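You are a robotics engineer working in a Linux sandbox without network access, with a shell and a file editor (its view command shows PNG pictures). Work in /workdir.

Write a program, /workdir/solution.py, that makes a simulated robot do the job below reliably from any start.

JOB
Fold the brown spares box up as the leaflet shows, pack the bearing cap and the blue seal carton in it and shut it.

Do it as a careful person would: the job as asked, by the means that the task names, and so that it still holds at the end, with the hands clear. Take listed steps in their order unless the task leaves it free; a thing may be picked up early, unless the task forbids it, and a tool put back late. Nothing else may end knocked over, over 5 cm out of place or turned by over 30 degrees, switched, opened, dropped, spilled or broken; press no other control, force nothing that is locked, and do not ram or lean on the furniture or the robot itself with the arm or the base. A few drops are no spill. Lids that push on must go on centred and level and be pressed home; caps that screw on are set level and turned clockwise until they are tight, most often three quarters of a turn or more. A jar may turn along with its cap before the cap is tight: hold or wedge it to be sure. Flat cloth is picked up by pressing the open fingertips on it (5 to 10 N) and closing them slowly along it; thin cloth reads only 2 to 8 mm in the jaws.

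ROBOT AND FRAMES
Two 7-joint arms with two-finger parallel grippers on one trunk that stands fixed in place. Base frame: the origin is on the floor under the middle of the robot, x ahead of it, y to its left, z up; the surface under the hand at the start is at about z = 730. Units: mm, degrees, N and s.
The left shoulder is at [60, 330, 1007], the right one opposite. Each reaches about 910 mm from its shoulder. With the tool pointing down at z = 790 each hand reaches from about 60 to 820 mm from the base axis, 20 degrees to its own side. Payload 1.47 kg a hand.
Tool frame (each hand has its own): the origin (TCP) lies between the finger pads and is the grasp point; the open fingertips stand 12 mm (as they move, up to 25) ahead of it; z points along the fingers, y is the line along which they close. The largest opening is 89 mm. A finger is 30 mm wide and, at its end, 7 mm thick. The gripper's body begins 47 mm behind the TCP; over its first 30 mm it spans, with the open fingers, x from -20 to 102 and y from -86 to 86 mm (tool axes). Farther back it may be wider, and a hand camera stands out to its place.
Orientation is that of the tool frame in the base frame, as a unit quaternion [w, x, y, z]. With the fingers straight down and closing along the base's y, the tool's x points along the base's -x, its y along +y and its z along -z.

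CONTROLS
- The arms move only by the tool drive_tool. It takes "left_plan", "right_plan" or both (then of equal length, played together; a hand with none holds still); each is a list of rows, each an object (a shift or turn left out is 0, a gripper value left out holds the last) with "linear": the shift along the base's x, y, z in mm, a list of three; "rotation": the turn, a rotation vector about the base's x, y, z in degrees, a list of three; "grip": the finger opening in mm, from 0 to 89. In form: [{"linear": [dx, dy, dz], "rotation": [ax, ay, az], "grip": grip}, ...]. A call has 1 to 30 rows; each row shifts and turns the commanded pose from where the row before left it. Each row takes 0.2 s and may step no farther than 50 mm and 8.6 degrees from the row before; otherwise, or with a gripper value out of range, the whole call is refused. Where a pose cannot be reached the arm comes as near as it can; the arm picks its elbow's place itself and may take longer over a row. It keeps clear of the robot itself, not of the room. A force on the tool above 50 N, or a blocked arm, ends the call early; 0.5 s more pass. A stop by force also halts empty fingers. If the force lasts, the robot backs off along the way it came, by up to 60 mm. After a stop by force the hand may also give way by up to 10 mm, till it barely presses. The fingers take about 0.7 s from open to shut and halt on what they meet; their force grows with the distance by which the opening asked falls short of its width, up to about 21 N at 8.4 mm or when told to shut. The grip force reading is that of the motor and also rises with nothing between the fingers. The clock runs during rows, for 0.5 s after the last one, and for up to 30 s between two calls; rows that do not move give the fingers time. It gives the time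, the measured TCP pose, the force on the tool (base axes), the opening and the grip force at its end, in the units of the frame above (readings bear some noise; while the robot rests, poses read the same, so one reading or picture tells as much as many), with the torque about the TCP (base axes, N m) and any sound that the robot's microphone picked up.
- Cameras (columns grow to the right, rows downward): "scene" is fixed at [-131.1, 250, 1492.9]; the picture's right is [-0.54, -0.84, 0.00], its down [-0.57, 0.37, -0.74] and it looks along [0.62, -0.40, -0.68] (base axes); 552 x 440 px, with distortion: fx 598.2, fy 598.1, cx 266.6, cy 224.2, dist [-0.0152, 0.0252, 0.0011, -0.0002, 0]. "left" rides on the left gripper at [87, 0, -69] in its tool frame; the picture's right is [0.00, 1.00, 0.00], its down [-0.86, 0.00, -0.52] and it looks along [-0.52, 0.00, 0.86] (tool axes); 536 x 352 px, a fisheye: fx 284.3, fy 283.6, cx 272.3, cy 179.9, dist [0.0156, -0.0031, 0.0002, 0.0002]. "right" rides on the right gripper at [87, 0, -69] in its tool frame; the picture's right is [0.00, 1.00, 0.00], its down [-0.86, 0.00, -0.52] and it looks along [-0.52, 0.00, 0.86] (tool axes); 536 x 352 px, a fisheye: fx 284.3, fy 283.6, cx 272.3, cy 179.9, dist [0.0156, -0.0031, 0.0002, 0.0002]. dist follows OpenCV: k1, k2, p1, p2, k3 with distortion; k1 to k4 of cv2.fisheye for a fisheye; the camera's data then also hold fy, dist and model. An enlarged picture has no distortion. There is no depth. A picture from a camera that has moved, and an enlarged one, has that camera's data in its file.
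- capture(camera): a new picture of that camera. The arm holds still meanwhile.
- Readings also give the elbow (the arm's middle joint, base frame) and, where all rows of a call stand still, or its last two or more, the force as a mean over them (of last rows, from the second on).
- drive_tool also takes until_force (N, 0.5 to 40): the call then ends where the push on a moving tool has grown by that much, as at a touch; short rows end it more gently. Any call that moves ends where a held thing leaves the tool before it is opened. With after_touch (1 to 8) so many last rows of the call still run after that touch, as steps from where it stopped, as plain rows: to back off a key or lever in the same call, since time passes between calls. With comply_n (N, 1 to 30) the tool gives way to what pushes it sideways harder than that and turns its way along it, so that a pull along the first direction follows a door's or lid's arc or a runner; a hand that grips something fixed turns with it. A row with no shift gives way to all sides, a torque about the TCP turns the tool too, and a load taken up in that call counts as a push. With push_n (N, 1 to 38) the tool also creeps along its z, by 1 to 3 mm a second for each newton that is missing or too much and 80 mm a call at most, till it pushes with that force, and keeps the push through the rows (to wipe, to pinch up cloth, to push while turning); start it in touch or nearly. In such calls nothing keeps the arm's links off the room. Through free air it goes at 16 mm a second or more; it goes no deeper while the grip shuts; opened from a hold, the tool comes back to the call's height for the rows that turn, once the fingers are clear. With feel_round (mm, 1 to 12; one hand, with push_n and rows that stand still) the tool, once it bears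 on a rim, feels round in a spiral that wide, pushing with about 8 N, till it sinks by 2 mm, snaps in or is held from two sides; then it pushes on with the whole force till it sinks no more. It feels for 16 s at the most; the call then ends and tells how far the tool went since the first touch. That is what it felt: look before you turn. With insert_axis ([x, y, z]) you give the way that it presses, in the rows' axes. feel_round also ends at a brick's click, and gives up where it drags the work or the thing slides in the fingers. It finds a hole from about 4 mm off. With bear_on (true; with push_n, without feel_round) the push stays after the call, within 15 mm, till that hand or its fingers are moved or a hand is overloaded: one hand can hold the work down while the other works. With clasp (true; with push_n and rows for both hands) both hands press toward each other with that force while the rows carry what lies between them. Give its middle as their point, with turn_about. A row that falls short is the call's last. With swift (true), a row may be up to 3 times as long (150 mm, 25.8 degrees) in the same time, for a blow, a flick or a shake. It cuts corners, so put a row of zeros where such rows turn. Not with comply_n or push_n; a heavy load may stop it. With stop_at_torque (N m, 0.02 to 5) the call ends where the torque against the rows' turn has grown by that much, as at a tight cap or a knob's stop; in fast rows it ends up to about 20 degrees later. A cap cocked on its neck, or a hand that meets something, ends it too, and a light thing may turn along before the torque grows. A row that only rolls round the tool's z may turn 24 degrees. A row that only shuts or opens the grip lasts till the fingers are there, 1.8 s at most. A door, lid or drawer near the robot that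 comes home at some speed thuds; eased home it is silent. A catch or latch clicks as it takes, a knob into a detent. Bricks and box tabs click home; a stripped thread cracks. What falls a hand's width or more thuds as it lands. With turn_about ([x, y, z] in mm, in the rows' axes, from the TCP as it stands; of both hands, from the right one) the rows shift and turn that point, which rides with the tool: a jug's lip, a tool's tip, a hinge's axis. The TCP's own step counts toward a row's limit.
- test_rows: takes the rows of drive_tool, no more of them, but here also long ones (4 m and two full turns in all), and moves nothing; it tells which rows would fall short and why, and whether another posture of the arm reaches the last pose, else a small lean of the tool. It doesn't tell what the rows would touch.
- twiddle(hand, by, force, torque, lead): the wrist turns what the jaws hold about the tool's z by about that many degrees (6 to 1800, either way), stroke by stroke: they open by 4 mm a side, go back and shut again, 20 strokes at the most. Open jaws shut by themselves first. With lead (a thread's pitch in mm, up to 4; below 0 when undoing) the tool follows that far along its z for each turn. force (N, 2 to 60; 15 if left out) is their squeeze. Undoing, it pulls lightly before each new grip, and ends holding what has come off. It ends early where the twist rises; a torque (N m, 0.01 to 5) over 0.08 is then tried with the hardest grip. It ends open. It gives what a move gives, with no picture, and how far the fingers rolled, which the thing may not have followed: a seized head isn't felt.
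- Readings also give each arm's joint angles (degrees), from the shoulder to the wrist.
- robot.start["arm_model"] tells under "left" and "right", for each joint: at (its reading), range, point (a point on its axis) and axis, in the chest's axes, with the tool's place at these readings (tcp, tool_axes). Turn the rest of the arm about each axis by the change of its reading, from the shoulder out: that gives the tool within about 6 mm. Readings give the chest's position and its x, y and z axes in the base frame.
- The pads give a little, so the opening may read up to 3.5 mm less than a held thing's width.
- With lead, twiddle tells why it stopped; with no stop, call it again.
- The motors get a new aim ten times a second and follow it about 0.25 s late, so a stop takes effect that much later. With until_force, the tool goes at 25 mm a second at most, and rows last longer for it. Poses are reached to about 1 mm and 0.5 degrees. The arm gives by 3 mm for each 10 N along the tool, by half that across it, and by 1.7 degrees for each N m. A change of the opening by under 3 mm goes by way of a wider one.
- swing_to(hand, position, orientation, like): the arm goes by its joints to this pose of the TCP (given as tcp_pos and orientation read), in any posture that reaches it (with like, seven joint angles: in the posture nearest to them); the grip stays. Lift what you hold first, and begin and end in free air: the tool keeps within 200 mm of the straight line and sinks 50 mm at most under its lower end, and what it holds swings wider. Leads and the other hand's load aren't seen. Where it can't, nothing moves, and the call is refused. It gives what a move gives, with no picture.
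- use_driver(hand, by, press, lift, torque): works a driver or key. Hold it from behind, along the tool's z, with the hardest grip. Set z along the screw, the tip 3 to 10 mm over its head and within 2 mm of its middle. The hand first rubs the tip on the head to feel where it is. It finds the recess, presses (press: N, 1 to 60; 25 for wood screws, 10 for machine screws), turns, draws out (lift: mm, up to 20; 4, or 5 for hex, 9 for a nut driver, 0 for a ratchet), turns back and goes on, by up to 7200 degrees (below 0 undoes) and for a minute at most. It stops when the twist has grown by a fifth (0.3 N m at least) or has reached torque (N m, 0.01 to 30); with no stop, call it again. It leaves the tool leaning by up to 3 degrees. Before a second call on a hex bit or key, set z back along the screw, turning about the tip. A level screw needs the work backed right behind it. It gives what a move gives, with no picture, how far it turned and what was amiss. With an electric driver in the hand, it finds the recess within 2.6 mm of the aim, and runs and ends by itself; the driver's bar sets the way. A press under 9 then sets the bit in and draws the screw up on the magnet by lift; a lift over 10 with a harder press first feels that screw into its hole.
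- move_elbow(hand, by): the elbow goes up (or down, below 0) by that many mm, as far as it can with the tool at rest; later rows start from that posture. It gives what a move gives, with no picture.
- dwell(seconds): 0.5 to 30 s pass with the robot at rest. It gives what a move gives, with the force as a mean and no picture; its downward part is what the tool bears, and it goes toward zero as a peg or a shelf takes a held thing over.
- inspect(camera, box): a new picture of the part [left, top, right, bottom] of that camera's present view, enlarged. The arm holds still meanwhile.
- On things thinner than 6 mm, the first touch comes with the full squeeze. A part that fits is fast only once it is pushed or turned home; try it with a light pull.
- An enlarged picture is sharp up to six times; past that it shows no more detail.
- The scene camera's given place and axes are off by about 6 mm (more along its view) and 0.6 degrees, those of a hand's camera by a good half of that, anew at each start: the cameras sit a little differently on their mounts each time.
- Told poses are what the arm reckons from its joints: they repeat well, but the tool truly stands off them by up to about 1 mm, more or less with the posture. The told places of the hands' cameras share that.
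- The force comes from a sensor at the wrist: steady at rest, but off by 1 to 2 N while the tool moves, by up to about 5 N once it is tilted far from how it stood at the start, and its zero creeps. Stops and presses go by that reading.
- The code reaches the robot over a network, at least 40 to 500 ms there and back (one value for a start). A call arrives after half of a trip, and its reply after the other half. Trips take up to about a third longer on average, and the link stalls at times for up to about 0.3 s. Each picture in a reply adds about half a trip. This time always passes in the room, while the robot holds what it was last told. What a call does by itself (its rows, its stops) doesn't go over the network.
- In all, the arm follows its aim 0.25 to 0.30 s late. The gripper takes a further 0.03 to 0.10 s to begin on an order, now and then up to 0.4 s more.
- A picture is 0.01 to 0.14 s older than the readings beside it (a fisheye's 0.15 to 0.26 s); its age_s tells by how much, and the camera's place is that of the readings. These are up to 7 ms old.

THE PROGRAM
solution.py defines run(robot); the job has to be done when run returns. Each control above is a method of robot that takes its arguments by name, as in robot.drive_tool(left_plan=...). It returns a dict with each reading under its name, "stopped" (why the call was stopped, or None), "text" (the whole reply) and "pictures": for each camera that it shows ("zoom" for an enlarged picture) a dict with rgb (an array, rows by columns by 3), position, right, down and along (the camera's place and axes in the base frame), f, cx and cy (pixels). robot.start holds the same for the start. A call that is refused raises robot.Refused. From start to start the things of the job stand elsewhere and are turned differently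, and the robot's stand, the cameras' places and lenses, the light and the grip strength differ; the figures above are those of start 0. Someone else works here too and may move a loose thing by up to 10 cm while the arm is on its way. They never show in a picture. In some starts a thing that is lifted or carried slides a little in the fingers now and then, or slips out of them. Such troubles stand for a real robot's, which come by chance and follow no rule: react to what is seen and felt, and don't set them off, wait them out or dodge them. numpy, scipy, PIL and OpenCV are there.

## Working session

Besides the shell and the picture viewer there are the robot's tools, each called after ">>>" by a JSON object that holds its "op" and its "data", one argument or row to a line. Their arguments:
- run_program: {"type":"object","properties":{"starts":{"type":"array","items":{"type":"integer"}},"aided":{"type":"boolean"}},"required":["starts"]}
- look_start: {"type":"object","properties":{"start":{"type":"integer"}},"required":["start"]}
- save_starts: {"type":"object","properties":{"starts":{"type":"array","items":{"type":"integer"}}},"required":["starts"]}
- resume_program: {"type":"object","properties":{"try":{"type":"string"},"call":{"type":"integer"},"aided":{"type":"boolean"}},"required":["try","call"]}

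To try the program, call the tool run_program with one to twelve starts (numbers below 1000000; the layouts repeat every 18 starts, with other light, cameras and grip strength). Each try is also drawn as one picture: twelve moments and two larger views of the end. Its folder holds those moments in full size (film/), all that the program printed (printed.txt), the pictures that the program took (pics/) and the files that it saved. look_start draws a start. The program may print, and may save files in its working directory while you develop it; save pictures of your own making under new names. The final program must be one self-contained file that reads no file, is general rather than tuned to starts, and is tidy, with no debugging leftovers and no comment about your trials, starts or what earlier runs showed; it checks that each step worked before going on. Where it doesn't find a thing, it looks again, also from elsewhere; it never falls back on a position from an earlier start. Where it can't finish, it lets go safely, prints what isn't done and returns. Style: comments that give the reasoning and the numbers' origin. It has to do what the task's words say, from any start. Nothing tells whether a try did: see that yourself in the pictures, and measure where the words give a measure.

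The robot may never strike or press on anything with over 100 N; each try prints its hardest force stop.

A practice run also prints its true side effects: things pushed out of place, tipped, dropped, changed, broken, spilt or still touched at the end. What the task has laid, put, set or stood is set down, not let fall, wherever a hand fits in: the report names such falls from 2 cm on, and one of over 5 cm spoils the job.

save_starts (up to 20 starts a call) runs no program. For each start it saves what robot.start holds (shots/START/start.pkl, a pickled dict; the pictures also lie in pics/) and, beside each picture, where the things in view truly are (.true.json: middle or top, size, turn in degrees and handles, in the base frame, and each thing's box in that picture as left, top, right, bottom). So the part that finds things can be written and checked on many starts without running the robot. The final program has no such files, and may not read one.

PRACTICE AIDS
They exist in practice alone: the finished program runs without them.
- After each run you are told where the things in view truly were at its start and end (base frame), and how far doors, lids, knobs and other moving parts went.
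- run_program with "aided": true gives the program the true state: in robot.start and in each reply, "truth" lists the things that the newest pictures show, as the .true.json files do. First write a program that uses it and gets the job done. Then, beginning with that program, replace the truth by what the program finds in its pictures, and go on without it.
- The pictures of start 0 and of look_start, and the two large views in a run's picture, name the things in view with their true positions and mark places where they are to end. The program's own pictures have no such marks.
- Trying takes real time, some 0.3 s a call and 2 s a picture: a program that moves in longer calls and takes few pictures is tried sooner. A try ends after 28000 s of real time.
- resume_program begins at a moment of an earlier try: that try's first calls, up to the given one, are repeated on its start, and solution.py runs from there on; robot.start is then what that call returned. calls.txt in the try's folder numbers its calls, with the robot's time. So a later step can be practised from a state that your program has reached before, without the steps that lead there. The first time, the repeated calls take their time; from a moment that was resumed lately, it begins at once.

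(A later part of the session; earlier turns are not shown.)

>>> {"op": "run_program", "data": {
  "starts": [9,13,16,3],
  "aided": true
}}

```text
start 9: the program ran to its end; ended at 629 s after 306 calls; force stops 0; side effects: none; picture: runs/041_start9/film.png
truly, at the start (base frame, mm): brown spares box middle [441.0, -4.0, 731.0], turned 171.0 degrees; bearing cap middle [689.0, 107.0, 742.0], turned -1.0 degrees; brown spares box inside top [441.0, -5.0, 733.0], turned 171.0 degrees; blue seal carton middle [508.0, 283.0, 741.0], turned 109.0 degrees; brown spares box back wall middle [423.0, -115.0, 731.0], turned to -0.0 degrees (shut 90.0, open 0.0); brown spares box left back ear middle [549.0, -134.0, 731.0], turned to 0.0 degrees (shut 90.0, open 0.0); brown spares box lid middle [406.0, -220.0, 731.0], turned to 0.0 degrees (shut 90.0, open 0.0); brown spares box left side middle [567.0, -24.0, 731.0], turned to 0.0 degrees (shut 90.0, open 0.0); brown spares box left lid wing middle [521.0, -242.0, 731.0], turned to 0.0 degrees (shut 90.0, open 0.0); brown spares box right back ear middle [298.0, -94.0, 731.0], turned to 0.0 degrees (shut 90.0, open 0.0); brown spares box right lid wing middle [290.0, -205.0, 731.0], turned to 0.0 degrees (shut 90.0, open 0.0); brown spares box right side middle [315.0, 16.0, 731.0], turned to 0.0 degrees (shut 90.0, open 0.0); brown spares box inner wall middle [468.0, 164.0, 731.0], turned to -0.0 degrees (shut 90.0, open 0.0); brown spares box wall top middle [463.0, 136.0, 731.0], turned to -0.0 degrees (shut 90.0, open 0.0); brown spares box front wall middle [459.0, 107.0, 731.0], turned to -0.0 degrees (shut 90.0, open 0.0); brown spares box lid flap middle [390.0, -321.0, 731.0], turned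 to 0.0 degrees (shut 90.0, open 0.0)
truly, at the end (base frame, mm): brown spares box middle [448.0, 1.0, 731.0], turned -165.0 degrees; bearing cap middle [418.0, -19.0, 745.0], turned 105.0 degrees; brown spares box inside top [448.0, -1.0, 733.0], turned -165.0 degrees; blue seal carton middle [480.0, -2.0, 744.0], turned -165.0 degrees; brown spares box wall top middle [426.0, 82.0, 783.0], turned to 80.4 degrees (shut 90.0, open 0.0); brown spares box front wall middle [425.0, 85.0, 757.0], turned to 89.5 degrees (shut 90.0, open 0.0); brown spares box inner wall middle [427.0, 78.0, 759.0], turned to 98.7 degrees (shut 90.0, open 0.0); brown spares box lid middle [472.0, -90.0, 850.0], turned to 55.0 degrees (shut 90.0, open 0.0); brown spares box lid flap middle [461.0, -49.0, 918.0], turned to 99.3 degrees (shut 90.0, open 0.0); brown spares box left lid wing middle [561.0, -46.0, 847.0], turned to 90.3 degrees (shut 90.0, open 0.0); brown spares box right lid wing middle [373.0, -96.0, 847.0], turned to 87.9 degrees (shut 90.0, open 0.0); brown spares box back wall middle [475.0, -98.0, 752.0], turned to 51.9 degrees (shut 90.0, open 0.0); brown spares box left side middle [546.0, 27.0, 757.0], turned to 89.4 degrees (shut 90.0, open 0.0); brown spares box right side middle [350.0, -25.0, 757.0], turned to 89.4 degrees (shut 90.0, open 0.0); leaflet middle [847.0, -321.0, 863.0], turned -89.0 degrees; brown spares box right back ear middle [399.0, -100.0, 757.0], turned to 86.8 degrees (shut 90.0, open 0.0)
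truly, parts that move: brown spares box back wall turns from 90 (shut) to 0 (open) degrees: -0 at the start, -0.2 to 90.5 on the way, 51.9 at the end; brown spares box left back ear turns from 90 (shut) to 0 (open) degrees: 0 at the start, -27.9 to 155.1 on the way, 87.4 at the end; brown spares box lid turns from 90 (shut) to 0 (open) degrees: 0 at the start, -1.1 to 91.6 on the way, 55 at the end; brown spares box left side turns from 90 (shut) to 0 (open) degrees: 0 at the start, 0 to 146.8 on the way, 89.4 at the end; brown spares box left lid wing turns from 90 (shut) to 0 (open) degrees: 0 at the start, 0 to 157.5 on the way, 90.3 at the end; brown spares box right back ear turns from 90 (shut) to 0 (open) degrees: 0 at the start, -54.6 to 153.3 on the way, 86.8 at the end; brown spares box right lid wing turns from 90 (shut) to 0 (open) degrees: 0 at the start, 0 to 155.8 on the way, 87.9 at the end; brown spares box right side turns from 90 (shut) to 0 (open) degrees: 0 at the start, 0 to 153.7 on the way, 89.4 at the end
The box is folded, packed and shut.

start 13: the program ran to its end; ended at 555 s after 295 calls; force stops 0; side effects: none; picture: runs/041_start13/film.png
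truly, at the start (base frame, mm): brown spares box middle [508.0, -164.0, 731.0], turned -171.0 degrees; bearing cap middle [677.0, 141.0, 742.0], turned -42.0 degrees; brown spares box inside top [509.0, -165.0, 733.0], turned -171.0 degrees; blue seal carton middle [515.0, 129.0, 741.0], turned 132.0 degrees; brown spares box lid middle [541.0, -380.0, 731.0], turned to 0.0 degrees (shut 90.0, open 0.0); brown spares box back wall middle [525.0, -275.0, 731.0], turned to -0.0 degrees (shut 90.0, open 0.0); brown spares box left lid wing middle [657.0, -366.0, 731.0], turned to 0.0 degrees (shut 90.0, open 0.0); brown spares box right lid wing middle [426.0, -401.0, 731.0], turned to 0.0 degrees (shut 90.0, open 0.0); brown spares box left back ear middle [651.0, -255.0, 731.0], turned to 0.0 degrees (shut 90.0, open 0.0); brown spares box lid flap middle [557.0, -482.0, 731.0], turned to 0.0 degrees (shut 90.0, open 0.0); brown spares box right back ear middle [400.0, -293.0, 731.0], turned to 0.0 degrees (shut 90.0, open 0.0); brown spares box left side middle [634.0, -144.0, 731.0], turned to 0.0 degrees (shut 90.0, open 0.0); brown spares box right side middle [383.0, -183.0, 731.0], turned to 0.0 degrees (shut 90.0, open 0.0); brown spares box inner wall middle [483.0, 4.0, 731.0], turned to -0.0 degrees (shut 90.0, open 0.0); brown spares box wall top middle [487.0, -24.0, 731.0], turned to -0.0 degrees (shut 90.0, open 0.0); brown spares box front wall middle [491.0, -52.0, 731.0], turned to -0.0 degrees (shut 90.0, open 0.0)
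truly, at the end (base frame, mm): brown spares box middle [497.0, -126.0, 731.0], turned -171.0 degrees; bearing cap middle [463.0, -142.0, 745.0], turned 99.0 degrees; brown spares box inside top [497.0, -127.0, 733.0], turned -171.0 degrees; blue seal carton middle [529.0, -131.0, 744.0], turned -171.0 degrees; brown spares box wall top middle [483.0, -43.0, 783.0], turned to 80.7 degrees (shut 90.0, open 0.0); brown spares box front wall middle [483.0, -40.0, 757.0], turned to 89.5 degrees (shut 90.0, open 0.0); brown spares box inner wall middle [484.0, -47.0, 759.0], turned to 98.4 degrees (shut 90.0, open 0.0); brown spares box lid middle [512.0, -220.0, 850.0], turned to 54.2 degrees (shut 90.0, open 0.0); brown spares box lid flap middle [506.0, -180.0, 919.0], turned to 98.9 degrees (shut 90.0, open 0.0); brown spares box left lid wing middle [606.0, -185.0, 848.0], turned to 87.9 degrees (shut 90.0, open 0.0); brown spares box right lid wing middle [413.0, -216.0, 848.0], turned to 87.9 degrees (shut 90.0, open 0.0); brown spares box back wall middle [513.0, -227.0, 752.0], turned to 51.6 degrees (shut 90.0, open 0.0); brown spares box right side middle [396.0, -142.0, 757.0], turned to 89.4 degrees (shut 90.0, open 0.0); brown spares box left side middle [597.0, -109.0, 757.0], turned to 89.5 degrees (shut 90.0, open 0.0); brown spares box left back ear middle [583.0, -197.0, 757.0], turned to 87.0 degrees (shut 90.0, open 0.0); brown spares box right back ear middle [438.0, -221.0, 757.0], turned to 86.8 degrees (shut 90.0, open 0.0)
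truly, parts that move: brown spares box lid turns from 90 (shut) to 0 (open) degrees: 0 at the start, -0.4 to 91 on the way, 54.2 at the end; brown spares box back wall turns from 90 (shut) to 0 (open) degrees: -0 at the start, -0.2 to 90.5 on the way, 51.6 at the end; brown spares box left lid wing turns from 90 (shut) to 0 (open) degrees: 0 at the start, 0 to 155.7 on the way, 87.9 at the end; brown spares box right lid wing turns from 90 (shut) to 0 (open) degrees: 0 at the start, 0 to 155 on the way, 87.9 at the end; brown spares box left back ear turns from 90 (shut) to 0 (open) degrees: 0 at the start, -26.2 to 154.7 on the way, 87 at the end; brown spares box lid flap turns from 90 (shut) to 0 (open) degrees: 0 at the start, 0 to 172 on the way, 98.9 at the end; brown spares box right back ear turns from 90 (shut) to 0 (open) degrees: 0 at the start, -54.5 to 152.2 on the way, 86.8 at the end; brown spares box left side turns from 90 (shut) to 0 (open) degrees: 0 at the start, 0 to 145.8 on the way, 89.5 at the end
The box is folded, packed and shut.

start 16: the program ran to its end; ended at 441 s after 213 calls; force stops 0; side effects: none; picture: runs/041_start16/film.png
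truly, at the start (base frame, mm): brown spares box middle [520.0, -34.0, 731.0], turned 175.0 degrees; bearing cap middle [403.0, 305.0, 742.0], turned -150.0 degrees; brown spares box inside top [519.0, -36.0, 733.0], turned 175.0 degrees; blue seal carton middle [596.0, 217.0, 741.0], turned 127.0 degrees; brown spares box right back ear middle [384.0, -135.0, 731.0], turned to 0.0 degrees (shut 90.0, open 0.0); brown spares box back wall middle [510.0, -146.0, 731.0], turned to -0.0 degrees (shut 90.0, open 0.0); brown spares box right side middle [393.0, -23.0, 731.0], turned to 0.0 degrees (shut 90.0, open 0.0); brown spares box right lid wing middle [384.0, -246.0, 731.0], turned to 0.0 degrees (shut 90.0, open 0.0); brown spares box lid middle [501.0, -253.0, 731.0], turned to 0.0 degrees (shut 90.0, open 0.0); brown spares box left back ear middle [637.0, -157.0, 731.0], turned to 0.0 degrees (shut 90.0, open 0.0); brown spares box right front ear middle [403.0, 89.0, 731.0], turned to -0.0 degrees (shut 90.0, open 0.0); brown spares box front wall middle [529.0, 78.0, 731.0], turned to -0.0 degrees (shut 90.0, open 0.0); brown spares box left side middle [646.0, -45.0, 731.0], turned to 0.0 degrees (shut 90.0, open 0.0); brown spares box left lid wing middle [617.0, -266.0, 731.0], turned to 0.0 degrees (shut 90.0, open 0.0); brown spares box wall top middle [532.0, 106.0, 731.0], turned to -0.0 degrees (shut 90.0, open 0.0); brown spares box lid flap middle [492.0, -355.0, 731.0], turned to 0.0 degrees (shut 90.0, open 0.0)
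truly, at the end (base frame, mm): brown spares box middle [507.0, -37.0, 732.0], turned 176.0 degrees; bearing cap middle [403.0, 305.0, 742.0], turned -150.0 degrees; brown spares box inside top [507.0, -39.0, 733.0], turned 176.0 degrees; blue seal carton middle [596.0, 217.0, 741.0], turned 127.0 degrees; brown spares box inner wall middle [515.0, 73.0, 748.0], turned to 87.7 degrees (shut 90.0, open 0.0); brown spares box left front ear middle [589.0, 40.0, 761.0], turned to 91.6 degrees (shut 90.0, open 0.0); brown spares box right front ear middle [428.0, 52.0, 767.0], turned to 90.8 degrees (shut 90.0, open 0.0); brown spares box wall top middle [517.0, 99.0, 746.0], turned to 82.5 degrees (shut 90.0, open 0.0); brown spares box front wall middle [515.0, 74.0, 737.0], turned to 12.5 degrees (shut 90.0, open 0.0); brown spares box left back ear middle [577.0, -126.0, 761.0], turned to 88.9 degrees (shut 90.0, open 0.0); brown spares box right back ear middle [415.0, -116.0, 766.0], turned to 86.2 degrees (shut 90.0, open 0.0); brown spares box left side middle [612.0, -45.0, 757.0], turned to 82.1 degrees (shut 90.0, open 0.0); brown spares box back wall middle [499.0, -149.0, 732.0], turned to -0.0 degrees (shut 90.0, open 0.0); brown spares box right side middle [395.0, -29.0, 755.0], turned to 66.4 degrees (shut 90.0, open 0.0); brown spares box lid middle [491.0, -256.0, 731.0], turned to 0.0 degrees (shut 90.0, open 0.0); brown spares box left lid wing middle [607.0, -268.0, 732.0], turned to 0.1 degrees (shut 90.0, open 0.0)
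truly, parts that move: brown spares box right back ear turns from 90 (shut) to 0 (open) degrees: 0 at the start, -54.5 to 152.6 on the way, 86.2 at the end; brown spares box back wall turns from 90 (shut) to 0 (open) degrees: -0 at the start, -0 to 0.2 on the way, -0 at the end; brown spares box right side turns from 90 (shut) to 0 (open) degrees: 0 at the start, 0 to 153.7 on the way, 66.4 at the end; brown spares box right lid wing turns from 90 (shut) to 0 (open) degrees: 0 at the start, 0 to 0 on the way, 0 at the end; brown spares box lid turns from 90 (shut) to 0 (open) degrees: 0 at the start, -0.2 to 0 on the way, 0 at the end; brown spares box left back ear turns from 90 (shut) to 0 (open) degrees: 0 at the start, -27 to 155.4 on the way, 88.9 at the end; brown spares box right front ear turns from 90 (shut) to 0 (open) degrees: -0 at the start, -54.6 to 152.2 on the way, 90.8 at the end; brown spares box front wall turns from 90 (shut) to 0 (open) degrees: -0 at the start, -0.1 to 89.4 on the way, 12.5 at the end
Trying again: the front wall is not locked
Trying again: the front wall is not locked
Not finished: the front wall is not locked.  Folded: [('side', -1), ('side', 1), ('ears', -1), ('ears', 1)]; packed: []; the lid is not shut.

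start 3: the program ran to its end; ended at 424 s after 231 calls; force stops 0; side effects: none; picture: runs/041_start3/film.png
truly, at the start (base frame, mm): brown spares box middle [455.0, -123.0, 731.0], turned -163.0 degrees; bearing cap middle [527.0, 169.0, 742.0], turned 110.0 degrees; brown spares box inside top [456.0, -124.0, 733.0], turned -163.0 degrees; blue seal carton middle [343.0, 176.0, 741.0], turned -13.0 degrees; brown spares box back wall middle [489.0, -230.0, 731.0], turned to -0.0 degrees (shut 90.0, open 0.0); brown spares box right side middle [334.0, -160.0, 731.0], turned to 0.0 degrees (shut 90.0, open 0.0); brown spares box inner wall middle [405.0, 39.0, 731.0], turned to -0.0 degrees (shut 90.0, open 0.0); brown spares box right back ear middle [367.0, -267.0, 731.0], turned to 0.0 degrees (shut 90.0, open 0.0); brown spares box front wall middle [422.0, -15.0, 731.0], turned to -0.0 degrees (shut 90.0, open 0.0); brown spares box left side middle [577.0, -85.0, 731.0], turned to 0.0 degrees (shut 90.0, open 0.0); brown spares box wall top middle [414.0, 12.0, 731.0], turned to -0.0 degrees (shut 90.0, open 0.0); brown spares box right front ear middle [301.0, -53.0, 731.0], turned to -0.0 degrees (shut 90.0, open 0.0); brown spares box left back ear middle [610.0, -192.0, 731.0], turned to 0.0 degrees (shut 90.0, open 0.0); brown spares box lid middle [520.0, -332.0, 731.0], turned to 0.0 degrees (shut 90.0, open 0.0); brown spares box left front ear middle [544.0, 22.0, 731.0], turned to -0.0 degrees (shut 90.0, open 0.0); brown spares box right lid wing middle [409.0, -370.0, 731.0], turned to 0.0 degrees (shut 90.0, open 0.0)
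truly, at the end (base frame, mm): brown spares box middle [450.0, -122.0, 732.0], turned -162.0 degrees; bearing cap middle [527.0, 169.0, 742.0], turned 110.0 degrees; brown spares box inside top [450.0, -124.0, 733.0], turned -162.0 degrees; blue seal carton middle [343.0, 176.0, 741.0], turned -13.0 degrees; brown spares box inner wall middle [410.0, 1.0, 790.0], turned to 1.5 degrees (shut 90.0, open 0.0); brown spares box wall top middle [410.0, 2.0, 762.0], turned to 59.7 degrees (shut 90.0, open 0.0); brown spares box front wall middle [417.0, -19.0, 745.0], turned to 31.4 degrees (shut 90.0, open 0.0); brown spares box left front ear middle [496.0, -18.0, 760.0], turned to 87.4 degrees (shut 90.0, open 0.0); brown spares box right back ear middle [405.0, -226.0, 758.0], turned to 84.9 degrees (shut 90.0, open 0.0); brown spares box left back ear middle [549.0, -179.0, 760.0], turned to 86.9 degrees (shut 90.0, open 0.0); brown spares box right front ear middle [354.0, -63.0, 758.0], turned to 84.7 degrees (shut 90.0, open 0.0); brown spares box right side middle [352.0, -153.0, 757.0], turned to 87.4 degrees (shut 90.0, open 0.0); brown spares box left side middle [550.0, -90.0, 757.0], turned to 83.0 degrees (shut 90.0, open 0.0); brown spares box back wall middle [484.0, -229.0, 732.0], turned to -0.0 degrees (shut 90.0, open 0.0); brown spares box lid middle [517.0, -331.0, 731.0], turned to 0.0 degrees (shut 90.0, open 0.0); brown spares box right lid wing middle [407.0, -370.0, 732.0], turned to 0.1 degrees (shut 90.0, open 0.0)
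truly, parts that move: brown spares box back wall turns from 90 (shut) to 0 (open) degrees: -0 at the start, -0 to 0.2 on the way, -0 at the end; brown spares box right side turns from 90 (shut) to 0 (open) degrees: 0 at the start, 0 to 154.5 on the way, 87.4 at the end; brown spares box inner wall turns from 90 (shut) to 0 (open) degrees: -0 at the start, -0 to 14 on the way, 1.5 at the end; brown spares box right back ear turns from 90 (shut) to 0 (open) degrees: 0 at the start, -57.5 to 152.2 on the way, 84.9 at the end; brown spares box front wall turns from 90 (shut) to 0 (open) degrees: -0 at the start, -0 to 81.9 on the way, 31.4 at the end; brown spares box left side turns from 90 (shut) to 0 (open) degrees: 0 at the start, 0 to 146.9 on the way, 83 at the end; brown spares box wall top turns from 90 (shut) to 0 (open) degrees: -0 at the start, -0 to 107.7 on the way, 59.7 at the end; brown spares box right front ear turns from 90 (shut) to 0 (open) degrees: -0 at the start, -57.5 to 152.5 on the way, 84.7 at the end
Trying again: the front wall is not locked
Trying again: the front wall is not locked
Not finished: the panel did not come up.  Folded: [('side', 1), ('side', -1), ('ears', -1), ('ears', 1)]; packed: []; the lid is not shut.
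```

```bash
cd /workdir && grep -n -A40 "shut_lid'" runs/041_start13/log.txt | cut -c1-230; echo; grep -A45 "make_ready', 'front" runs/041_start13/log.txt | cut -c1-200
```

```text
267:===== ('shut_lid', (), ()) call 277 [ 496.7 -125.4 9.3]
268-278 522s locate.hover l [ -1.7 109.3 150. ] F [-0.4 0.8 0.4] g0.0 o [0 0 0] | Ls=90 Rs=89 LF=90 RF=90 LB=87 RB=85 fw=90 wt=81 iw=98 bw=35 lid=12 Lw=87 Rw=86 fl=90 | [0. 0. 0.] [ 67 20 -31 105 12 58 121]
269-located [ 496.7 -125.4 9.3] err [0. 0. 0.]
270-281 525s do_all.shut_lid l [-1. 87.9 60.9] F [-0.3 1.1 0.9] g0.0 o [-1 0 0] | Ls=90 Rs=89 LF=90 RF=90 LB=87 RB=85 fw=90 wt=81 iw=98 bw=35 lid=12 Lw=87 Rw=86 fl=90 | [-0.1 0. -0. ]
271-282 527s bear_down.touch l [-1.6 87.9 53. ] F [-0.2 1.1 1.3] g0.0 o [0 0 0] | Ls=90 Rs=89 LF=90 RF=90 LB=87 RB=85 fw=90 wt=81 iw=98 bw=35 lid=12 Lw=87 Rw=86 fl=90 | [-0.2 0.3 -0.1] T
272-283 529s shut_lid.bear_down l [-1.4 86.8 52.5] F [-4.4 3.5 12.3] g0.0 o [0 0 0] | Ls=90 Rs=89 LF=90 RF=90 LB=87 RB=85 fw=90 wt=81 iw=98 bw=35 lid=12 Lw=87 Rw=86 fl=90 | [-0.2 0.3 -0.1]
273-284 531s shut_lid.bear_down l [-1.3 87.8 52.5] F [-1. 1.7 12.3] g0.0 o [0 0 0] | Ls=90 Rs=89 LF=90 RF=90 LB=87 RB=85 fw=90 wt=81 iw=98 bw=35 lid=12 Lw=87 Rw=86 fl=90 | [-0.2 0.3 -0.1]
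274-285 534s shut_lid.hover r [ 0.8 -308.7 229.8] F [0.7 1.6 0. ] g0.0 o [-1 1 12] | Ls=90 Rs=89 LF=90 RF=90 LB=87 RB=85 fw=90 wt=81 iw=98 bw=35 lid=11 Lw=87 Rw=86 fl=90 | [-0.2 0.3 -0.1] [-83 43 84 97 -23 82 -5]
275-286 537s do_all.shut_lid r [ 1.1 -100. 190.9] F [ 0.7 -0.7 -0.2] g0.0 o [ 0 1 11] | Ls=90 Rs=89 LF=90 RF=90 LB=87 RB=85 fw=90 wt=81 iw=98 bw=75 lid=20 Lw=87 Rw=86 fl=90 | [-0.2 0.3 -0.1]
276-287 540s do_all.shut_lid r [ 1. 22.1 74.2] F [ 1. -0.4 1.7] g0.0 o [-1 3 12] | Ls=90 Rs=89 LF=90 RF=90 LB=87 RB=85 fw=90 wt=81 iw=98 bw=90 lid=79 Lw=88 Rw=88 fl=104 | [-0.2 0.3 -0.1]
277-288 542s shut_lid.rise l [-4.7 90. 66.5] F [-0.3 1.2 0.8] g0.0 o [0 0 1] | Ls=90 Rs=89 LF=90 RF=90 LB=87 RB=85 fw=90 wt=81 iw=98 bw=90 lid=79 Lw=88 Rw=88 fl=100 | [-0.2 0.3 -0.1]
278-289 543s shut_lid.rise l [ -4. 90.1 130.2] F [-0.4 1.4 0.6] g0.0 o [0 0 1] | Ls=90 Rs=89 LF=90 RF=90 LB=87 RB=85 fw=90 wt=81 iw=98 bw=90 lid=79 Lw=88 Rw=88 fl=99 | [-0.2 0.3 -0.1]
279-290 545s stand_by.hover l [ 0.5 230. 230.5] F [-0.7 0.8 0.4] g0.0 o [1 0 0] | Ls=90 Rs=89 LF=90 RF=90 LB=87 RB=85 fw=90 wt=81 iw=98 bw=90 lid=79 Lw=88 Rw=88 fl=99 | [-0.2 0.3 -0.1] [ 62 -3 -32 117 -2 66 111]
280-291 546s do_all.shut_lid r [ 1.2 24.3 50.9] F [0.5 0.3 1.4] g0.0 o [0 1 0] | Ls=90 Rs=89 LF=90 RF=90 LB=87 RB=85 fw=90 wt=81 iw=98 bw=90 lid=91 Lw=88 Rw=88 fl=99 | [-0.2 0.3 -0.1]
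281-292 550s shut_lid.wait r [ 1.2 24.3 50.9] F [0.6 0.2 0.9] g0.0 o [0 1 0] | Ls=90 Rs=89 LF=90 RF=90 LB=87 RB=85 fw=90 wt=81 iw=98 bw=90 lid=91 Lw=88 Rw=88 fl=99 | [-0.2 0.3 -0.1]
282-293 551s do_all.shut_lid r [ 0.6 16.4 92.3] F [-0.4 0.3 0.4] g0.0 o [0 1 0] | Ls=90 Rs=89 LF=90 RF=90 LB=87 RB=85 fw=90 wt=81 iw=98 bw=86 lid=75 Lw=88 Rw=88 fl=99 | [-0.2 0.3 -0.1]
283-294 552s shut_lid.rise r [ 1.1 16.9 130. ] F [ 0.3 -0.2 0. ] g0.0 o [-1 1 0] | Ls=90 Rs=89 LF=90 RF=90 LB=87 RB=85 fw=90 wt=81 iw=98 bw=83 lid=63 Lw=88 Rw=88 fl=99 | [-0.2 0.3 -0.1]
284-295 554s stand_by.hover r [ 1.3 -340. 229.2] F [0.4 0.4 0.2] g0.0 o [0 1 0] | Ls=90 Rs=89 LF=90 RF=90 LB=87 RB=85 fw=90 wt=81 iw=98 bw=52 lid=54 Lw=88 Rw=88 fl=99 | [-0.2 0.3 -0.1] [-78 18 70 105 -17 70 58]
285-PRINT The box is folded, packed and shut.
286-END Ls=90 Rs=89 LF=90 RF=90 LB=87 RB=85 fw=90 wt=81 iw=98 bw=52 lid=54 Lw=88 Rw=88 fl=99

===== ('make_ready', 'front', 43) call 106 [ 506.2 -160.3 8.8]
107 208s locate.rise l [ 62.8 108.2 109.3] F [0. 0.2 0.2] g0.0 o [ 1 2 28] | Ls=78 Rs=84 LF=87 RF=87 LB=87 RB=85 | [ 0.1 0.3 -0. ]
108 209s locate.hover l [ -0.6 112. 147.5] F [-0.2 0.1 0.3] g0.0 o [ 1 1 29] | Ls=78 Rs=84 LF=87 RF=87 LB=87 RB=85 | [ 0.1 0.3 -0. ] [ 37 23 6 98 -3 59 132]
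fit [ 0. 0.1 -0.1] [ 5. 13.]
located [ 506.2 -160.6 8.8] err [0. 0. 0.]
111 212s roll_front_wall.right_sides l [146.2 61.2 34.9] F [ 0.1 -0.2 0.6] g0.0 o [ 0 2 28] | Ls=78 Rs=84 LF=87 RF=87 LB=87 RB=85 | [-0. 0.1 0.1]
112 214s roll_front_wall.right_sides l [132.3 61.5 36.1] F [-0.1 0.2 0.1] g0.0 o [ 0 2 29] | Ls=83 Rs=84 LF=87 RF=87 LB=87 RB=85 | [-0. 0.1 0.1]
113 216s roll_front_wall.right_sides l [138.8 61.5 97.7] F [0. 0.2 0.3] g0.0 o [ 0 2 29] | Ls=83 Rs=84 LF=87 RF=87 LB=87 RB=85 | [-0. 0.1 0.1]
114 219s roll_front_wall.right_sides l [-147.2 61. 35.8] F [-0.2 -0.1 0.3] g0.0 o [ 1 2 29] | Ls=83 Rs=84 LF=87 RF=87 LB=87 RB=85 | [-0. 0.1 0.1]
115 221s roll_front_wall.right_sides l [-133.1 60.8 35.6] F [-0.2 0.1 0.2] g0.0 o [ 1 2 28] | Ls=83 Rs=87 LF=87 RF=87 LB=87 RB=85 | [-0. 0.1 0.1]
116 222s roll_front_wall.right_sides l [-140.5 61.1 97.9] F [-0.3 0.4 0.3] g0.0 o [ 0 2 29] | Ls=83 Rs=87 LF=87 RF=87 LB=87 RB=85 | [-0.2 0.2 0. ]
117 224s scoop.hover l [ 1.4 151. 110.8] F [-0.5 -0.1 0.4] g74.8 o [ 1 2 29] | Ls=83 Rs=87 LF=87 RF=87 LB=87 RB=85 | [-0.2 0.2 0. ] [ 24 18 16 115 -10 42 60]
118 226s roll_front_wall.scoop l [ 2.6 150.9 10.5] F [-0.4 0.3 0.2] g75.1 o [ 0 2 29] | Ls=83 Rs=87 LF=87 RF=87 LB=87 RB=85 | [-0.2 0.2 0. ]
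119 227s scoop.touch l [ 2.3 150.9 6.1] F [0.1 0.4 0.9] g75.1 o [ 1 2 29] | Ls=83 Rs=87 LF=87 RF=87 LB=87 RB=85 | [-0.2 0.2 0. ] T
120 228s roll_front_wall.scoop l [ 3.2 164.7 7.4] F [-0.3 0.1 0.2] g74.8 o [ 0 1 29] | Ls=83 Rs=87 LF=87 RF=87 LB=87 RB=85 | [-0.2 0.2 0. ]
121 230s scoop.touch l [ 2.6 164.8 3.4] F [-0.3 0.1 0.3] g74.8 o [ 1 1 28] | Ls=83 Rs=87 LF=87 RF=87 LB=87 RB=85 | [-0.2 0.2 0. ] T
122 232s scoop.touch l [ 3.2 157.8 3.3] F [0.3 1. 0.3] g75.1 o [ 0 1 28] | Ls=83 Rs=87 LF=87 RF=87 LB=87 RB=85 | [-0.2 0.2 0. ] T
123 233s roll_front_wall.scoop l [ 3.2 156.3 3. ] F [-1. 9.3 4. ] g77.2 o [ 1 1 28] | Ls=83 Rs=87 LF=87 RF=87 LB=87 RB=85 | [-0.2 0.2 0. ]
124 239s roll_front_wall.scoop l [ -1. 139.4 54.2] F [0.3 6.8 1.6] g76.3 o [ 1 0 28] | Ls=83 Rs=87 LF=87 RF=87 LB=87 RB=85 fw=17 wt=13 iw=12 | [-0.4 1.2 0.3]
125 242s roll_front_wall.scoop l [ -0.5 121.7 68.1] F [0.2 3.5 0.9] g75.7 o [ 0 0 29] | Ls=83 Rs=87 LF=87 RF=87 LB=87 RB=85 fw=32 wt=12 iw=11 | [-0.4 1.2 0.3]
126 246s fold.roll_front_wall l [-0.4 41.6 53.8] F [-0.3 -1.5 4.4] g0.0 o [ 0 0 29] | Ls=88 Rs=88 LF=89 RF=89 LB=87 RB=85 fw=83 wt=84 iw=13 | [-0.3 1.4 0.3]
127 250s fold.roll_front_wall l [-0.6 70.3 41. ] F [ 0.1 -0.5 3.1] g60.0 o [ 1 1 28] | Ls=89 Rs=89 LF=89 RF=89 LB=87 RB=85 fw=84 wt=90 iw=9 | [-0.3 1.4 0.3]
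128 252s fold.roll_front_wall l [-0.7 72.7 21.9] F [ 1.1 -1.4 0.9] g31.3 o [ 1 1 28] | Ls=90 Rs=90 LF=90 RF=90 LB=87 RB=85 fw=88 wt=96 iw=47 | [-0.3 1.4 0.3] STOP stopped in row 6 (left hand): the hel
129 253s fold.roll_front_wall l [-1.3 72.9 20.6] F [-1.6 -2. 2.2] g31.3 o [ 1 1 28] | Ls=90 Rs=90 LF=90 RF=90 LB=87 RB=85 fw=89 wt=97 iw=48 | [-0.4 1.2 0.3]
130 255s fold.roll_front_wall l [ 0.1 71.2 9.7] F [-0.1 -1.5 3.6] g34.0 o [ 2 1 28] | Ls=90 Rs=90 LF=90 RF=90 LB=87 RB=85 fw=89 wt=97 iw=52 | [-0.4 1.2 0.3]
131 256s fold.roll_front_wall l [-0.2 75.1 8.5] F [-0.4 -2.2 1.8] g26.4 o [ 2 1 28] | Ls=90 Rs=90 LF=90 RF=90 LB=87 RB=85 fw=89 wt=97 iw=62 | [-0.4 1.2 0.3]
132 258s fold.roll_front_wall l [-0.3 75.6 8.4] F [ 0.9 -6.8 0.2] g24.5 o [ 1 1 29] | Ls=90 Rs=90 LF=90 RF=90 LB=87 RB=85 fw=89 wt=94 iw=67 | [-0.4 1.2 0.3]
133 259s fold.roll_front_wall l [-0.4 79.1 9. ] F [-0.4 -5.2 0.2] g18.9 o [ 2 1 28] | Ls=90 Rs=90 LF=90 RF=90 LB=87 RB=85 fw=89 wt=79 iw=89 | [-0.4 1. 0.3]
134 260s fold.roll_front_wall l [-0.3 82.3 9.2] F [ 0.8 -5.2 1.8] g11.6 o [ 2 1 28] | Ls=89 Rs=90 LF=90 RF=90 LB=87 RB=85 fw=90 wt=70 iw=108 | [-0.4 0.8 0.3]
135 262s roll_front_wall.grip l [-0.4 83.3 9.2] F [ 0.6 -4.5 1.4] g9.2 o [ 2 2 28] | Ls=88 Rs=90 LF=90 RF=90 LB=87 RB=85 fw=90 wt=71 iw=109 | [-0.4 0.6 0.4]
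136 262s fold.roll_front_wall l [ 0.8 80.9 8.8] F [-0.4 0.6 0.5] g26.4 o [ 2 2 28] | Ls=89 Rs=90 LF=90 RF=90 LB=87 RB=85 fw=90 wt=78 iw=101 | [-0.4 0.6 0.4]
137 264s roll_front_wall.rise l [ -0.5 80.3 110.3] F [-0.2 0.4 0.3] g26.4 o [ 1 2 28] | Ls=89 Rs=90 LF=90 RF=90 LB=87 RB=85 fw=90 wt=78 iw=101 | [-0.4 0.6 0.4]
===== ('make_ready', 'flap', -4) call 137 [ 506.2 -160.6 8.8]
138 267s let_go.rise r [ -4.5 -28.9 15.3] F [ 0.4 0.7 -0.1] g0.0 o [0 0 0] | Ls=89 Rs=90 LF=90 RF=90 LB=87 RB=85 fw=90 wt=79 iw=100 | [3.5 1.3 0.1]
139 268s let_go.rise r [ -3.5 -29.2 110.7] F [ 0.8 0.7 -0.4] g0.0 o [0 0 0] | Ls=89 Rs=90 LF=90 RF=90 LB=87 RB=85 fw=90 wt=79 iw=100 | [3.4 1.3 0.1]
140 270s stand_by.rise l [ -0.1 80.4 130. ] F [-0.4 0.3 0.3] g26.4 o [ 0 1 -1] | Ls=89 Rs=90 LF=90 RF=90 LB=87 RB=85 fw=90 wt=79 iw=100 | [3.4 1.3 0.1]
141 272s stand_by.hover l [ -3.1 261.3 230.4] F [0.1 0.5 0.6] g0.0 o [1 1 0] | Ls=89 Rs=90 LF=90 RF=90 LB=87 RB=85 fw=90 wt=79 iw=100 | [3.4 1.3 0.1] [ 24 -1 6 116 0 66 109]
142 274s locate.hover r [ 1.3 -150.6 151. ] F [-0.1 -0.3 -0.2] g0.0 o [0 0 0] | Ls=89 Rs=90 LF=90 RF=90 LB=87 RB=85 fw=90 wt=79 iw=100 | [3.4 1.3 0.2] [-68 14 74 122 -16 55 86]
fit [ 0.2 -0.7 -0.1] [9. 9.]
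located [ 503. -162.4 8.7] err [0. 0. 0.]
145 278s make_ready.slide_box r [103.8 -20.5 21.3] F [-0.2 -0.1 0.3] g44.0 o [0 0 0] | Ls=89 Rs=90 LF=90 RF=90 LB=87 RB=85 fw=90 wt=79 iw=100 | [-0. 0. -0.]
146 279s slide_box.grip r [103.5 -20.6 19.8] F [-0.1 -0.3 0.1] g2.7 o [0 0 0] | Ls=90 Rs=90 LF=90 RF=90 LB=87 RB=85 fw=90 wt=79 iw=100 | [-2.3 -0.2 0. ]
147 281s make_ready.slide_box r [103.9 11.6 20.1] F [-0.2 -0.3 0.2] g2.7 o [0 0 0] | Ls=90 Rs=90 LF=90 RF=90 LB=87 RB=85 fw=90 wt=80 iw=99 | [ -2.6 -31.5 -0.4]
148 283s slide_box.grip r [103.7 -21.2 21.3] F [ 0.2 -0.3 0.1] g44.0 o [0 0 0] | Ls=90 Rs=90 LF=90 RF=90 LB=87 RB=85 fw=90 wt=80 iw=99 | [-2.3 0.6 -0. ]
149 284s slide_box.rise r [103.4 -21.1 112.4] F [-0. -0.1 0.1] g44.0 o [0 0 0] | Ls=90 Rs=90 LF=90 RF=90 LB=87 RB=85 fw=90 wt=80 iw=99 | [-2.3 0.6 -0. ]
150 285s stand_by.rise r [103.5 -21.5 130.6] F [-0. -0.1 0.5] g44.0 o [0 0 0] | Ls=90 Rs=90 LF=90 RF=90 LB=87 RB=85 fw=90 wt=80 iw=99 | [-2.3 0.6 -0. ]
```

```bash
cd /workdir && for s in 16 3; do grep -A36 "make_ready', 'front" runs/041_start$s/log.txt | head -37 | cut -c1-200; done
```

```text
===== ('make_ready', 'front', 25) call 98 [518. -31.8 -4.5]
99 217s locate.rise l [ 64.3 106.8 110.3] F [-0.1 0.2 -0.1] g0.0 o [-1 1 27] | Ls=75 Rs=84 LF=90 RF=87 LB=89 RB=86 | [-0.2 -0. -0.1]
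100 218s locate.hover l [ 0.6 109.8 151.4] F [-0.3 -0. 0. ] g0.0 o [-2 0 29] | Ls=75 Rs=84 LF=90 RF=87 LB=89 RB=86 | [-0.2 -0. -0.1] [ 29 15 0 108 0 57 104]
fit [-3.9 0.1 0.6] [ 5. 11.]
located [518.2 -31.8 -4.4] err [0. 0. 0.]
103 223s roll_front_wall.right_sides l [147.6 59.4 38.5] F [-0.2 -0.1 -0.2] g0.0 o [ 0 1 27] | Ls=75 Rs=84 LF=90 RF=87 LB=89 RB=86 | [0. 0. 0.]
104 225s roll_front_wall.right_sides l [132.7 59.9 38.1] F [-0. 0.2 -0.1] g0.0 o [-1 1 27] | Ls=83 Rs=84 LF=90 RF=87 LB=89 RB=86 | [0. 0. 0.]
105 226s roll_front_wall.right_sides l [140.3 59.6 99.9] F [-0.2 -0.4 -0.9] g0.0 o [-1 0 26] | Ls=83 Rs=84 LF=90 RF=87 LB=89 RB=86 | [0. 0. 0.]
106 230s roll_front_wall.right_sides l [-146.9 59.4 38.1] F [-0.2 -0.2 0. ] g0.0 o [-2 1 29] | Ls=83 Rs=84 LF=90 RF=87 LB=89 RB=86 | [0. 0. 0.]
107 232s roll_front_wall.right_sides l [-132.5 59.4 38.3] F [-0.3 -0.1 0.2] g0.0 o [-2 0 29] | Ls=83 Rs=88 LF=90 RF=87 LB=89 RB=86 | [0. 0. 0.]
108 233s roll_front_wall.right_sides l [-139.4 59.5 100.2] F [-0.2 0.1 -0.1] g0.0 o [-2 0 30] | Ls=83 Rs=88 LF=90 RF=87 LB=89 RB=86 | [0. 0. 0.]
109 236s scoop.hover l [ 3.1 148.5 113.9] F [-0.1 0.1 0.2] g74.4 o [-1 0 30] | Ls=83 Rs=88 LF=90 RF=87 LB=89 RB=86 | [0. 0. 0.] [ 19 13 5 121 0 40 24]
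110 238s roll_front_wall.scoop l [ 3.3 148.8 12.9] F [0. 0. 0.4] g74.4 o [-2 0 30] | Ls=83 Rs=88 LF=90 RF=87 LB=89 RB=86 | [0. 0. 0.]
111 239s scoop.touch l [ 2.8 148.2 6.1] F [-0.3 -0.5 0.8] g74.4 o [-1 1 29] | Ls=83 Rs=88 LF=90 RF=87 LB=89 RB=86 | [-0.2 -0. 0. ] T
112 241s roll_front_wall.scoop l [ 3.2 165.2 7.2] F [-0.5 0.1 -0.2] g74.4 o [-1 1 29] | Ls=83 Rs=88 LF=90 RF=87 LB=89 RB=86 | [-0.2 -0. 0. ]
113 242s scoop.touch l [ 3.6 164.8 3.2] F [-0.3 -0.1 1.2] g74.8 o [-1 1 29] | Ls=83 Rs=88 LF=90 RF=87 LB=89 RB=86 | [-0.2 -0. 0. ] T
114 245s scoop.touch l [ 3.2 157.4 3.2] F [ 0.2 1.3 -0.2] g74.8 o [-2 1 29] | Ls=83 Rs=88 LF=90 RF=87 LB=89 RB=86 | [-0.2 -0. 0. ] T
115 246s roll_front_wall.scoop l [ 3.5 156.4 3.5] F [-0.2 8. 1.9] g76.8 o [-1 0 29] | Ls=83 Rs=88 LF=90 RF=87 LB=89 RB=86 | [-0.2 -0. 0. ]
116 252s roll_front_wall.scoop l [ -0.6 141.6 54.1] F [-0.3 7.8 1.9] g76.8 o [-1 0 27] | Ls=83 Rs=88 LF=90 RF=87 LB=89 RB=86 fw=14 wt=14 iw=13 | [-0.4 0.8 0.4]
117 255s roll_front_wall.scoop l [ -0.5 122.8 68.5] F [0.6 4.2 0.9] g75.7 o [-1 0 28] | Ls=83 Rs=88 LF=90 RF=87 LB=89 RB=86 fw=31 wt=12 iw=11 | [-0.4 0.8 0.4]
118 260s fold.roll_front_wall l [ 1.3 42.6 52.8] F [ 0.4 -0.8 3.7] g0.0 o [-1 0 27] | Ls=88 Rs=88 LF=90 RF=89 LB=89 RB=86 fw=84 wt=86 iw=12 | [-0.4 0.8 0.4]
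119 264s fold.roll_front_wall l [-0. 70.8 41.7] F [-0.2 -0.3 2.8] g60.8 o [-1 0 28] | Ls=89 Rs=89 LF=89 RF=89 LB=89 RB=86 fw=84 wt=90 iw=9 | [-0.4 0.8 0.4]
120 266s fold.roll_front_wall l [ 0.8 71.7 23.4] F [-0.6 -1.2 3.2] g32.8 o [ 0 0 27] | Ls=90 Rs=90 LF=90 RF=90 LB=89 RB=86 fw=88 wt=96 iw=44 | [-0.4 0.8 0.4] STOP stopped in row 6 (left hand): the hel
121 268s fold.roll_front_wall l [ 0.8 73.2 21.5] F [ 1.2 -2.2 1. ] g30.8 o [-1 0 27] | Ls=90 Rs=90 LF=90 RF=90 LB=89 RB=86 fw=88 wt=97 iw=49 | [-0.4 0.8 0.4] STOP stopped in row 1 (left hand): the hel
122 269s fold.roll_front_wall l [ 0.8 73.2 21.5] F [ 1.3 -2.6 2.7] g30.8 o [-1 0 27] | Ls=90 Rs=90 LF=90 RF=90 LB=89 RB=86 fw=88 wt=97 iw=49 | [-0.4 0.8 0.4]
123 270s fold.roll_front_wall l [-0.3 72.4 8.6] F [-0.1 -1.7 3.5] g34.1 o [-1 1 27] | Ls=90 Rs=90 LF=90 RF=90 LB=89 RB=86 fw=89 wt=97 iw=54 | [-0.4 0.8 0.4]
124 272s fold.roll_front_wall l [-0.6 74.4 7.4] F [ 1.5 -1.7 0.3] g27.2 o [-1 0 27] | Ls=90 Rs=90 LF=90 RF=90 LB=89 RB=86 fw=89 wt=97 iw=61 | [-0.4 0.8 0.4] STOP stopped in row 1 (left hand): the held
125 273s fold.roll_front_wall l [-0.6 74.4 7.5] F [ 0.9 -3.1 -0.5] g26.8 o [-1 0 27] | Ls=90 Rs=90 LF=90 RF=90 LB=89 RB=86 fw=89 wt=97 iw=61 | [-0.4 0.8 0.4]
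126 274s fold.roll_front_wall l [-0.6 75.4 7.8] F [ 1.6 -5.5 -0.3] g25.2 o [-1 0 27] | Ls=90 Rs=90 LF=90 RF=90 LB=89 RB=86 fw=89 wt=94 iw=66 | [-0.2 0.6 0.4]
127 276s fold.roll_front_wall l [-1. 78.2 8.3] F [ 1.6 -6.3 0.1] g19.6 o [-1 0 28] | Ls=89 Rs=90 LF=90 RF=90 LB=89 RB=86 fw=89 wt=81 iw=86 | [0. 0.4 0.2]
128 277s fold.roll_front_wall l [-0.8 80. 8.5] F [-0.1 -6.4 0.7] g16.4 o [-1 1 26] | Ls=89 Rs=90 LF=90 RF=90 LB=89 RB=86 fw=89 wt=74 iw=96 | [0. 0.4 0.2]
129 278s roll_front_wall.grip l [-0.7 80.6 8.5] F [-0.2 -5.6 1.8] g15.2 o [-1 1 26] | Ls=89 Rs=90 LF=90 RF=90 LB=89 RB=86 fw=89 wt=72 iw=101 | [0. 0.2 0.3]
130 280s fold.roll_front_wall l [-0.3 80.8 9.5] F [-0.1 0.2 0.2] g25.6 o [-1 1 27] | Ls=89 Rs=90 LF=90 RF=90 LB=89 RB=86 fw=89 wt=71 iw=103 | [0. 0.2 0.3]
131 281s roll_front_wall.rise l [ -0.8 80.8 109. ] F [-0.2 0.2 -0.3] g25.6 o [ 0 1 26] | Ls=89 Rs=90 LF=90 RF=90 LB=89 RB=86 fw=89 wt=71 iw=103 | [0. 0.2 0.3]
PRINT Trying again: the front wall is not locked
132 282s get_clear.grip l [ -0.7 80.7 111.4] F [ 0.1 0.1 -0.2] g46.0 o [-1 1 27] | Ls=88 Rs=90 LF=90 RF=90 LB=89 RB=86 fw=89 wt=71 iw=103 | [0. 0.2 0.3]
133 284s get_clear.rise l [ -0.5 80.6 131.1] F [ 0.1 0.1 -0.3] g45.6 o [-1 1 26] | Ls=88 Rs=90 LF=90 RF=90 LB=89 RB=86 fw=89 wt=71 iw=103 | [0. 0.2 0.3]
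===== ('make_ready', 'front', 59) call 102 [ 455.8 -119.4 18. ]
103 193s locate.rise l [ 63.2 106.7 110.8] F [-0.2 -0. -0.1] g0.0 o [-1 -1 27] | Ls=77 Rs=83 LF=88 RF=85 LB=87 RB=85 | [-0.1 0.1 -0.1]
104 194s locate.hover l [ -0.5 110. 150.1] F [-0.2 -0.4 0. ] g0.0 o [-1 -1 28] | Ls=77 Rs=83 LF=88 RF=85 LB=87 RB=85 | [-0.1 0.1 -0.1] [ 33 10 11 116 -2 54 144]
fit [-2.1 0.2 0.3] [ 5. 11.]
located [ 455.9 -119.4 18.1] err [0. 0. 0.]
107 198s roll_front_wall.right_sides l [146.4 59.7 37.8] F [-0.3 -0.5 0.1] g0.0 o [-1 -1 28] | Ls=77 Rs=83 LF=88 RF=85 LB=87 RB=85 | [0. 0. 0.]
108 200s roll_front_wall.right_sides l [132.2 59.7 37.7] F [-0.3 -0.1 -0.1] g0.0 o [-1 -1 28] | Ls=83 Rs=83 LF=88 RF=85 LB=87 RB=85 | [0. 0. 0.]
109 201s roll_front_wall.right_sides l [139.2 60.1 100.3] F [0.1 0.3 0.4] g0.0 o [-1 -1 27] | Ls=83 Rs=83 LF=88 RF=85 LB=87 RB=85 | [0. 0. 0.]
110 204s roll_front_wall.right_sides l [-147. 59.7 37.3] F [-0.4 -0.2 0. ] g0.0 o [-1 0 27] | Ls=83 Rs=83 LF=88 RF=85 LB=87 RB=85 | [0. 0. 0.]
111 206s roll_front_wall.right_sides l [-133.2 60. 38. ] F [-0.3 -0.2 -0.1] g0.0 o [-1 0 27] | Ls=83 Rs=88 LF=88 RF=85 LB=87 RB=85 | [0. 0. 0.]
112 207s roll_front_wall.right_sides l [-140.5 60.6 99.4] F [ 0.2 -0.2 -0.3] g0.0 o [-1 0 27] | Ls=83 Rs=88 LF=88 RF=85 LB=87 RB=85 | [0. 0. 0.]
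113 209s scoop.hover l [ 2.5 149.4 113.9] F [-0.1 -0.4 0.3] g75.2 o [-3 -1 30] | Ls=83 Rs=88 LF=88 RF=85 LB=87 RB=85 | [0. 0. 0.] [ 26 5 17 132 -8 39 71]
114 211s roll_front_wall.scoop l [ 2.6 149.4 12.7] F [-0.1 -0.3 0.3] g75.2 o [-1 -1 28] | Ls=83 Rs=88 LF=88 RF=85 LB=87 RB=85 | [0. 0. 0.]
115 212s scoop.touch l [ 2.4 149. 6.3] F [-0.3 -0.3 0.6] g75.2 o [-1 0 27] | Ls=83 Rs=88 LF=88 RF=85 LB=87 RB=85 | [0. 0. 0.] T
116 214s roll_front_wall.scoop l [ 2.8 164.9 7.4] F [-0. -0.1 0.1] g75.2 o [-1 -1 27] | Ls=83 Rs=88 LF=88 RF=85 LB=87 RB=85 | [0. 0. 0.]
117 215s scoop.touch l [ 3.2 164.6 3.2] F [-0.3 -0.5 0.2] g75.2 o [-1 0 27] | Ls=83 Rs=88 LF=88 RF=85 LB=87 RB=85 | [0. 0. 0.]
118 216s roll_front_wall.scoop l [ 2.8 164.8 3.2] F [-0.1 0. -0.2] g75.2 o [-1 0 27] | Ls=83 Rs=88 LF=88 RF=85 LB=87 RB=85 | [0. 0. 0.]
119 217s scoop.touch l [ 2.9 156.7 3.4] F [0.1 0.9 0.3] g75.2 o [-1 0 27] | Ls=83 Rs=88 LF=88 RF=85 LB=87 RB=85 | [0. 0. 0.] T
120 218s roll_front_wall.scoop l [ 3. 155.5 3.3] F [-0.7 9.6 5.2] g77.6 o [-1 -1 27] | Ls=83 Rs=88 LF=88 RF=85 LB=87 RB=85 | [0. 0. 0.]
121 225s roll_front_wall.scoop l [ -2.2 137.9 55.3] F [0.2 6.5 2. ] g76.9 o [-2 -3 28] | Ls=83 Rs=87 LF=88 RF=85 LB=87 RB=85 fw=15 wt=16 iw=14 | [-0.2 1.4 0. ]
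122 227s roll_front_wall.scoop l [ -1.5 120.9 68.6] F [0.9 3.3 0.4] g76.0 o [-1 -2 27] | Ls=83 Rs=87 LF=88 RF=85 LB=87 RB=85 fw=30 wt=14 iw=11 | [-0.2 1.4 0. ]
123 231s fold.roll_front_wall l [-0.4 41. 53.1] F [ 0.3 -2.7 4.3] g0.0 o [-2 -2 27] | Ls=88 Rs=88 LF=89 RF=89 LB=87 RB=85 fw=82 wt=86 iw=13 | [-0.2 1.4 0. ]
124 236s fold.roll_front_wall l [ 0.8 70.6 42.4] F [-0.1 1.4 3.3] g62.9 o [-1 -3 29] | Ls=84 Rs=87 LF=108 RF=100 LB=87 RB=85 fw=52 wt=107 iw=4 | [-0.2 1.4 0. ]
125 238s fold.roll_front_wall l [ 1. 67.8 28.2] F [ 0.4 -4. 10.1] g36.0 o [-1 -3 29] | Ls=87 Rs=90 LF=105 RF=92 LB=87 RB=85 fw=60 wt=101 iw=8 | [-0.2 1.4 0. ]
126 239s fold.roll_front_wall l [ 1.1 69.7 14.2] F [-0.2 0.6 3.7] g39.6 o [-1 -3 28] | Ls=87 Rs=90 LF=103 RF=90 LB=87 RB=85 fw=59 wt=101 iw=8 | [-0.2 1.3 0. ] STOP stopped in row 1 (left hand): the he
127 240s fold.roll_front_wall l [ 0.7 69. 12.8] F [-0.3 -0.9 9.1] g40.0 o [-2 -3 28] | Ls=87 Rs=90 LF=104 RF=91 LB=87 RB=85 fw=60 wt=101 iw=8 | [-0.2 1.3 0. ]
128 241s fold.roll_front_wall l [ 0.6 74.2 12.6] F [-0.4 0.9 7.9] g40.0 o [-1 -3 29] | Ls=88 Rs=90 LF=98 RF=88 LB=87 RB=85 fw=54 wt=104 iw=7 | [-0.2 1.3 0. ]
129 242s fold.roll_front_wall l [ 0.7 77.1 12.3] F [-1. 0.9 7.9] g39.6 o [-1 -3 29] | Ls=88 Rs=90 LF=95 RF=88 LB=87 RB=85 fw=52 wt=105 iw=7 | [-0.4 1.3 0.1]
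130 243s fold.roll_front_wall l [ 0.6 80. 11.9] F [-0.7 1.1 7.8] g39.6 o [-1 -3 29] | Ls=89 Rs=90 LF=92 RF=87 LB=87 RB=85 fw=48 wt=106 iw=7 | [-0.4 1.3 0.1]
131 244s fold.roll_front_wall l [ 0.7 83.3 11.4] F [-0. 0.9 6.5] g39.6 o [-1 -3 29] | Ls=89 Rs=90 LF=89 RF=87 LB=87 RB=85 fw=45 wt=107 iw=7 | [-0.4 1.3 0.1]
132 249s roll_front_wall.grip l [ 0.7 83.7 11.3] F [-0.3 1.3 6.5] g39.6 o [-1 -3 29] | Ls=90 Rs=90 LF=89 RF=87 LB=87 RB=85 fw=44 wt=108 iw=7 | [-0.4 1.3 0.1]
133 250s fold.roll_front_wall l [ 0.5 80.7 11.4] F [-0.7 4. 6.7] g39.2 o [-1 -3 29] | Ls=89 Rs=90 LF=95 RF=93 LB=87 RB=85 fw=47 wt=108 iw=7 | [-0.4 1.3 0.1]
134 251s roll_front_wall.rise l [ -0.4 78.2 104.3] F [ 0.2 -0.2 0.2] g33.6 o [-2 -3 29] | Ls=83 Rs=87 LF=88 RF=85 LB=87 RB=85 fw=45 wt=46 | [ 0. 1.4 -0. ] STOP stopped in row 3 (left hand): the held t
135 252s roll_front_wall.rise l [ -0.6 80.1 109. ] F [-0.6 -0.4 -0.2] g34.0 o [-2 -3 29] | Ls=83 Rs=87 LF=88 RF=85 LB=87 RB=85 fw=45 wt=46 | [-0. 1.2 -0. ]
PRINT Trying again: the front wall is not locked
136 253s get_clear.grip l [ -0.4 80.5 111.4] F [-0.3 0.1 -0.1] g54.5 o [-2 -3 29] | Ls=83 Rs=87 LF=88 RF=85 LB=87 RB=85 fw=45 wt=46 | [-0. 1.2 -0. ]
137 254s get_clear.rise l [ -0.7 81. 132.2] F [-0.3 -0. 0. ] g53.6 o [-2 -3 28] | Ls=83 Rs=87 LF=88 RF=85 LB=87 RB=85 fw=45 wt=46 | [-0. 1.2 -0. ]
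```

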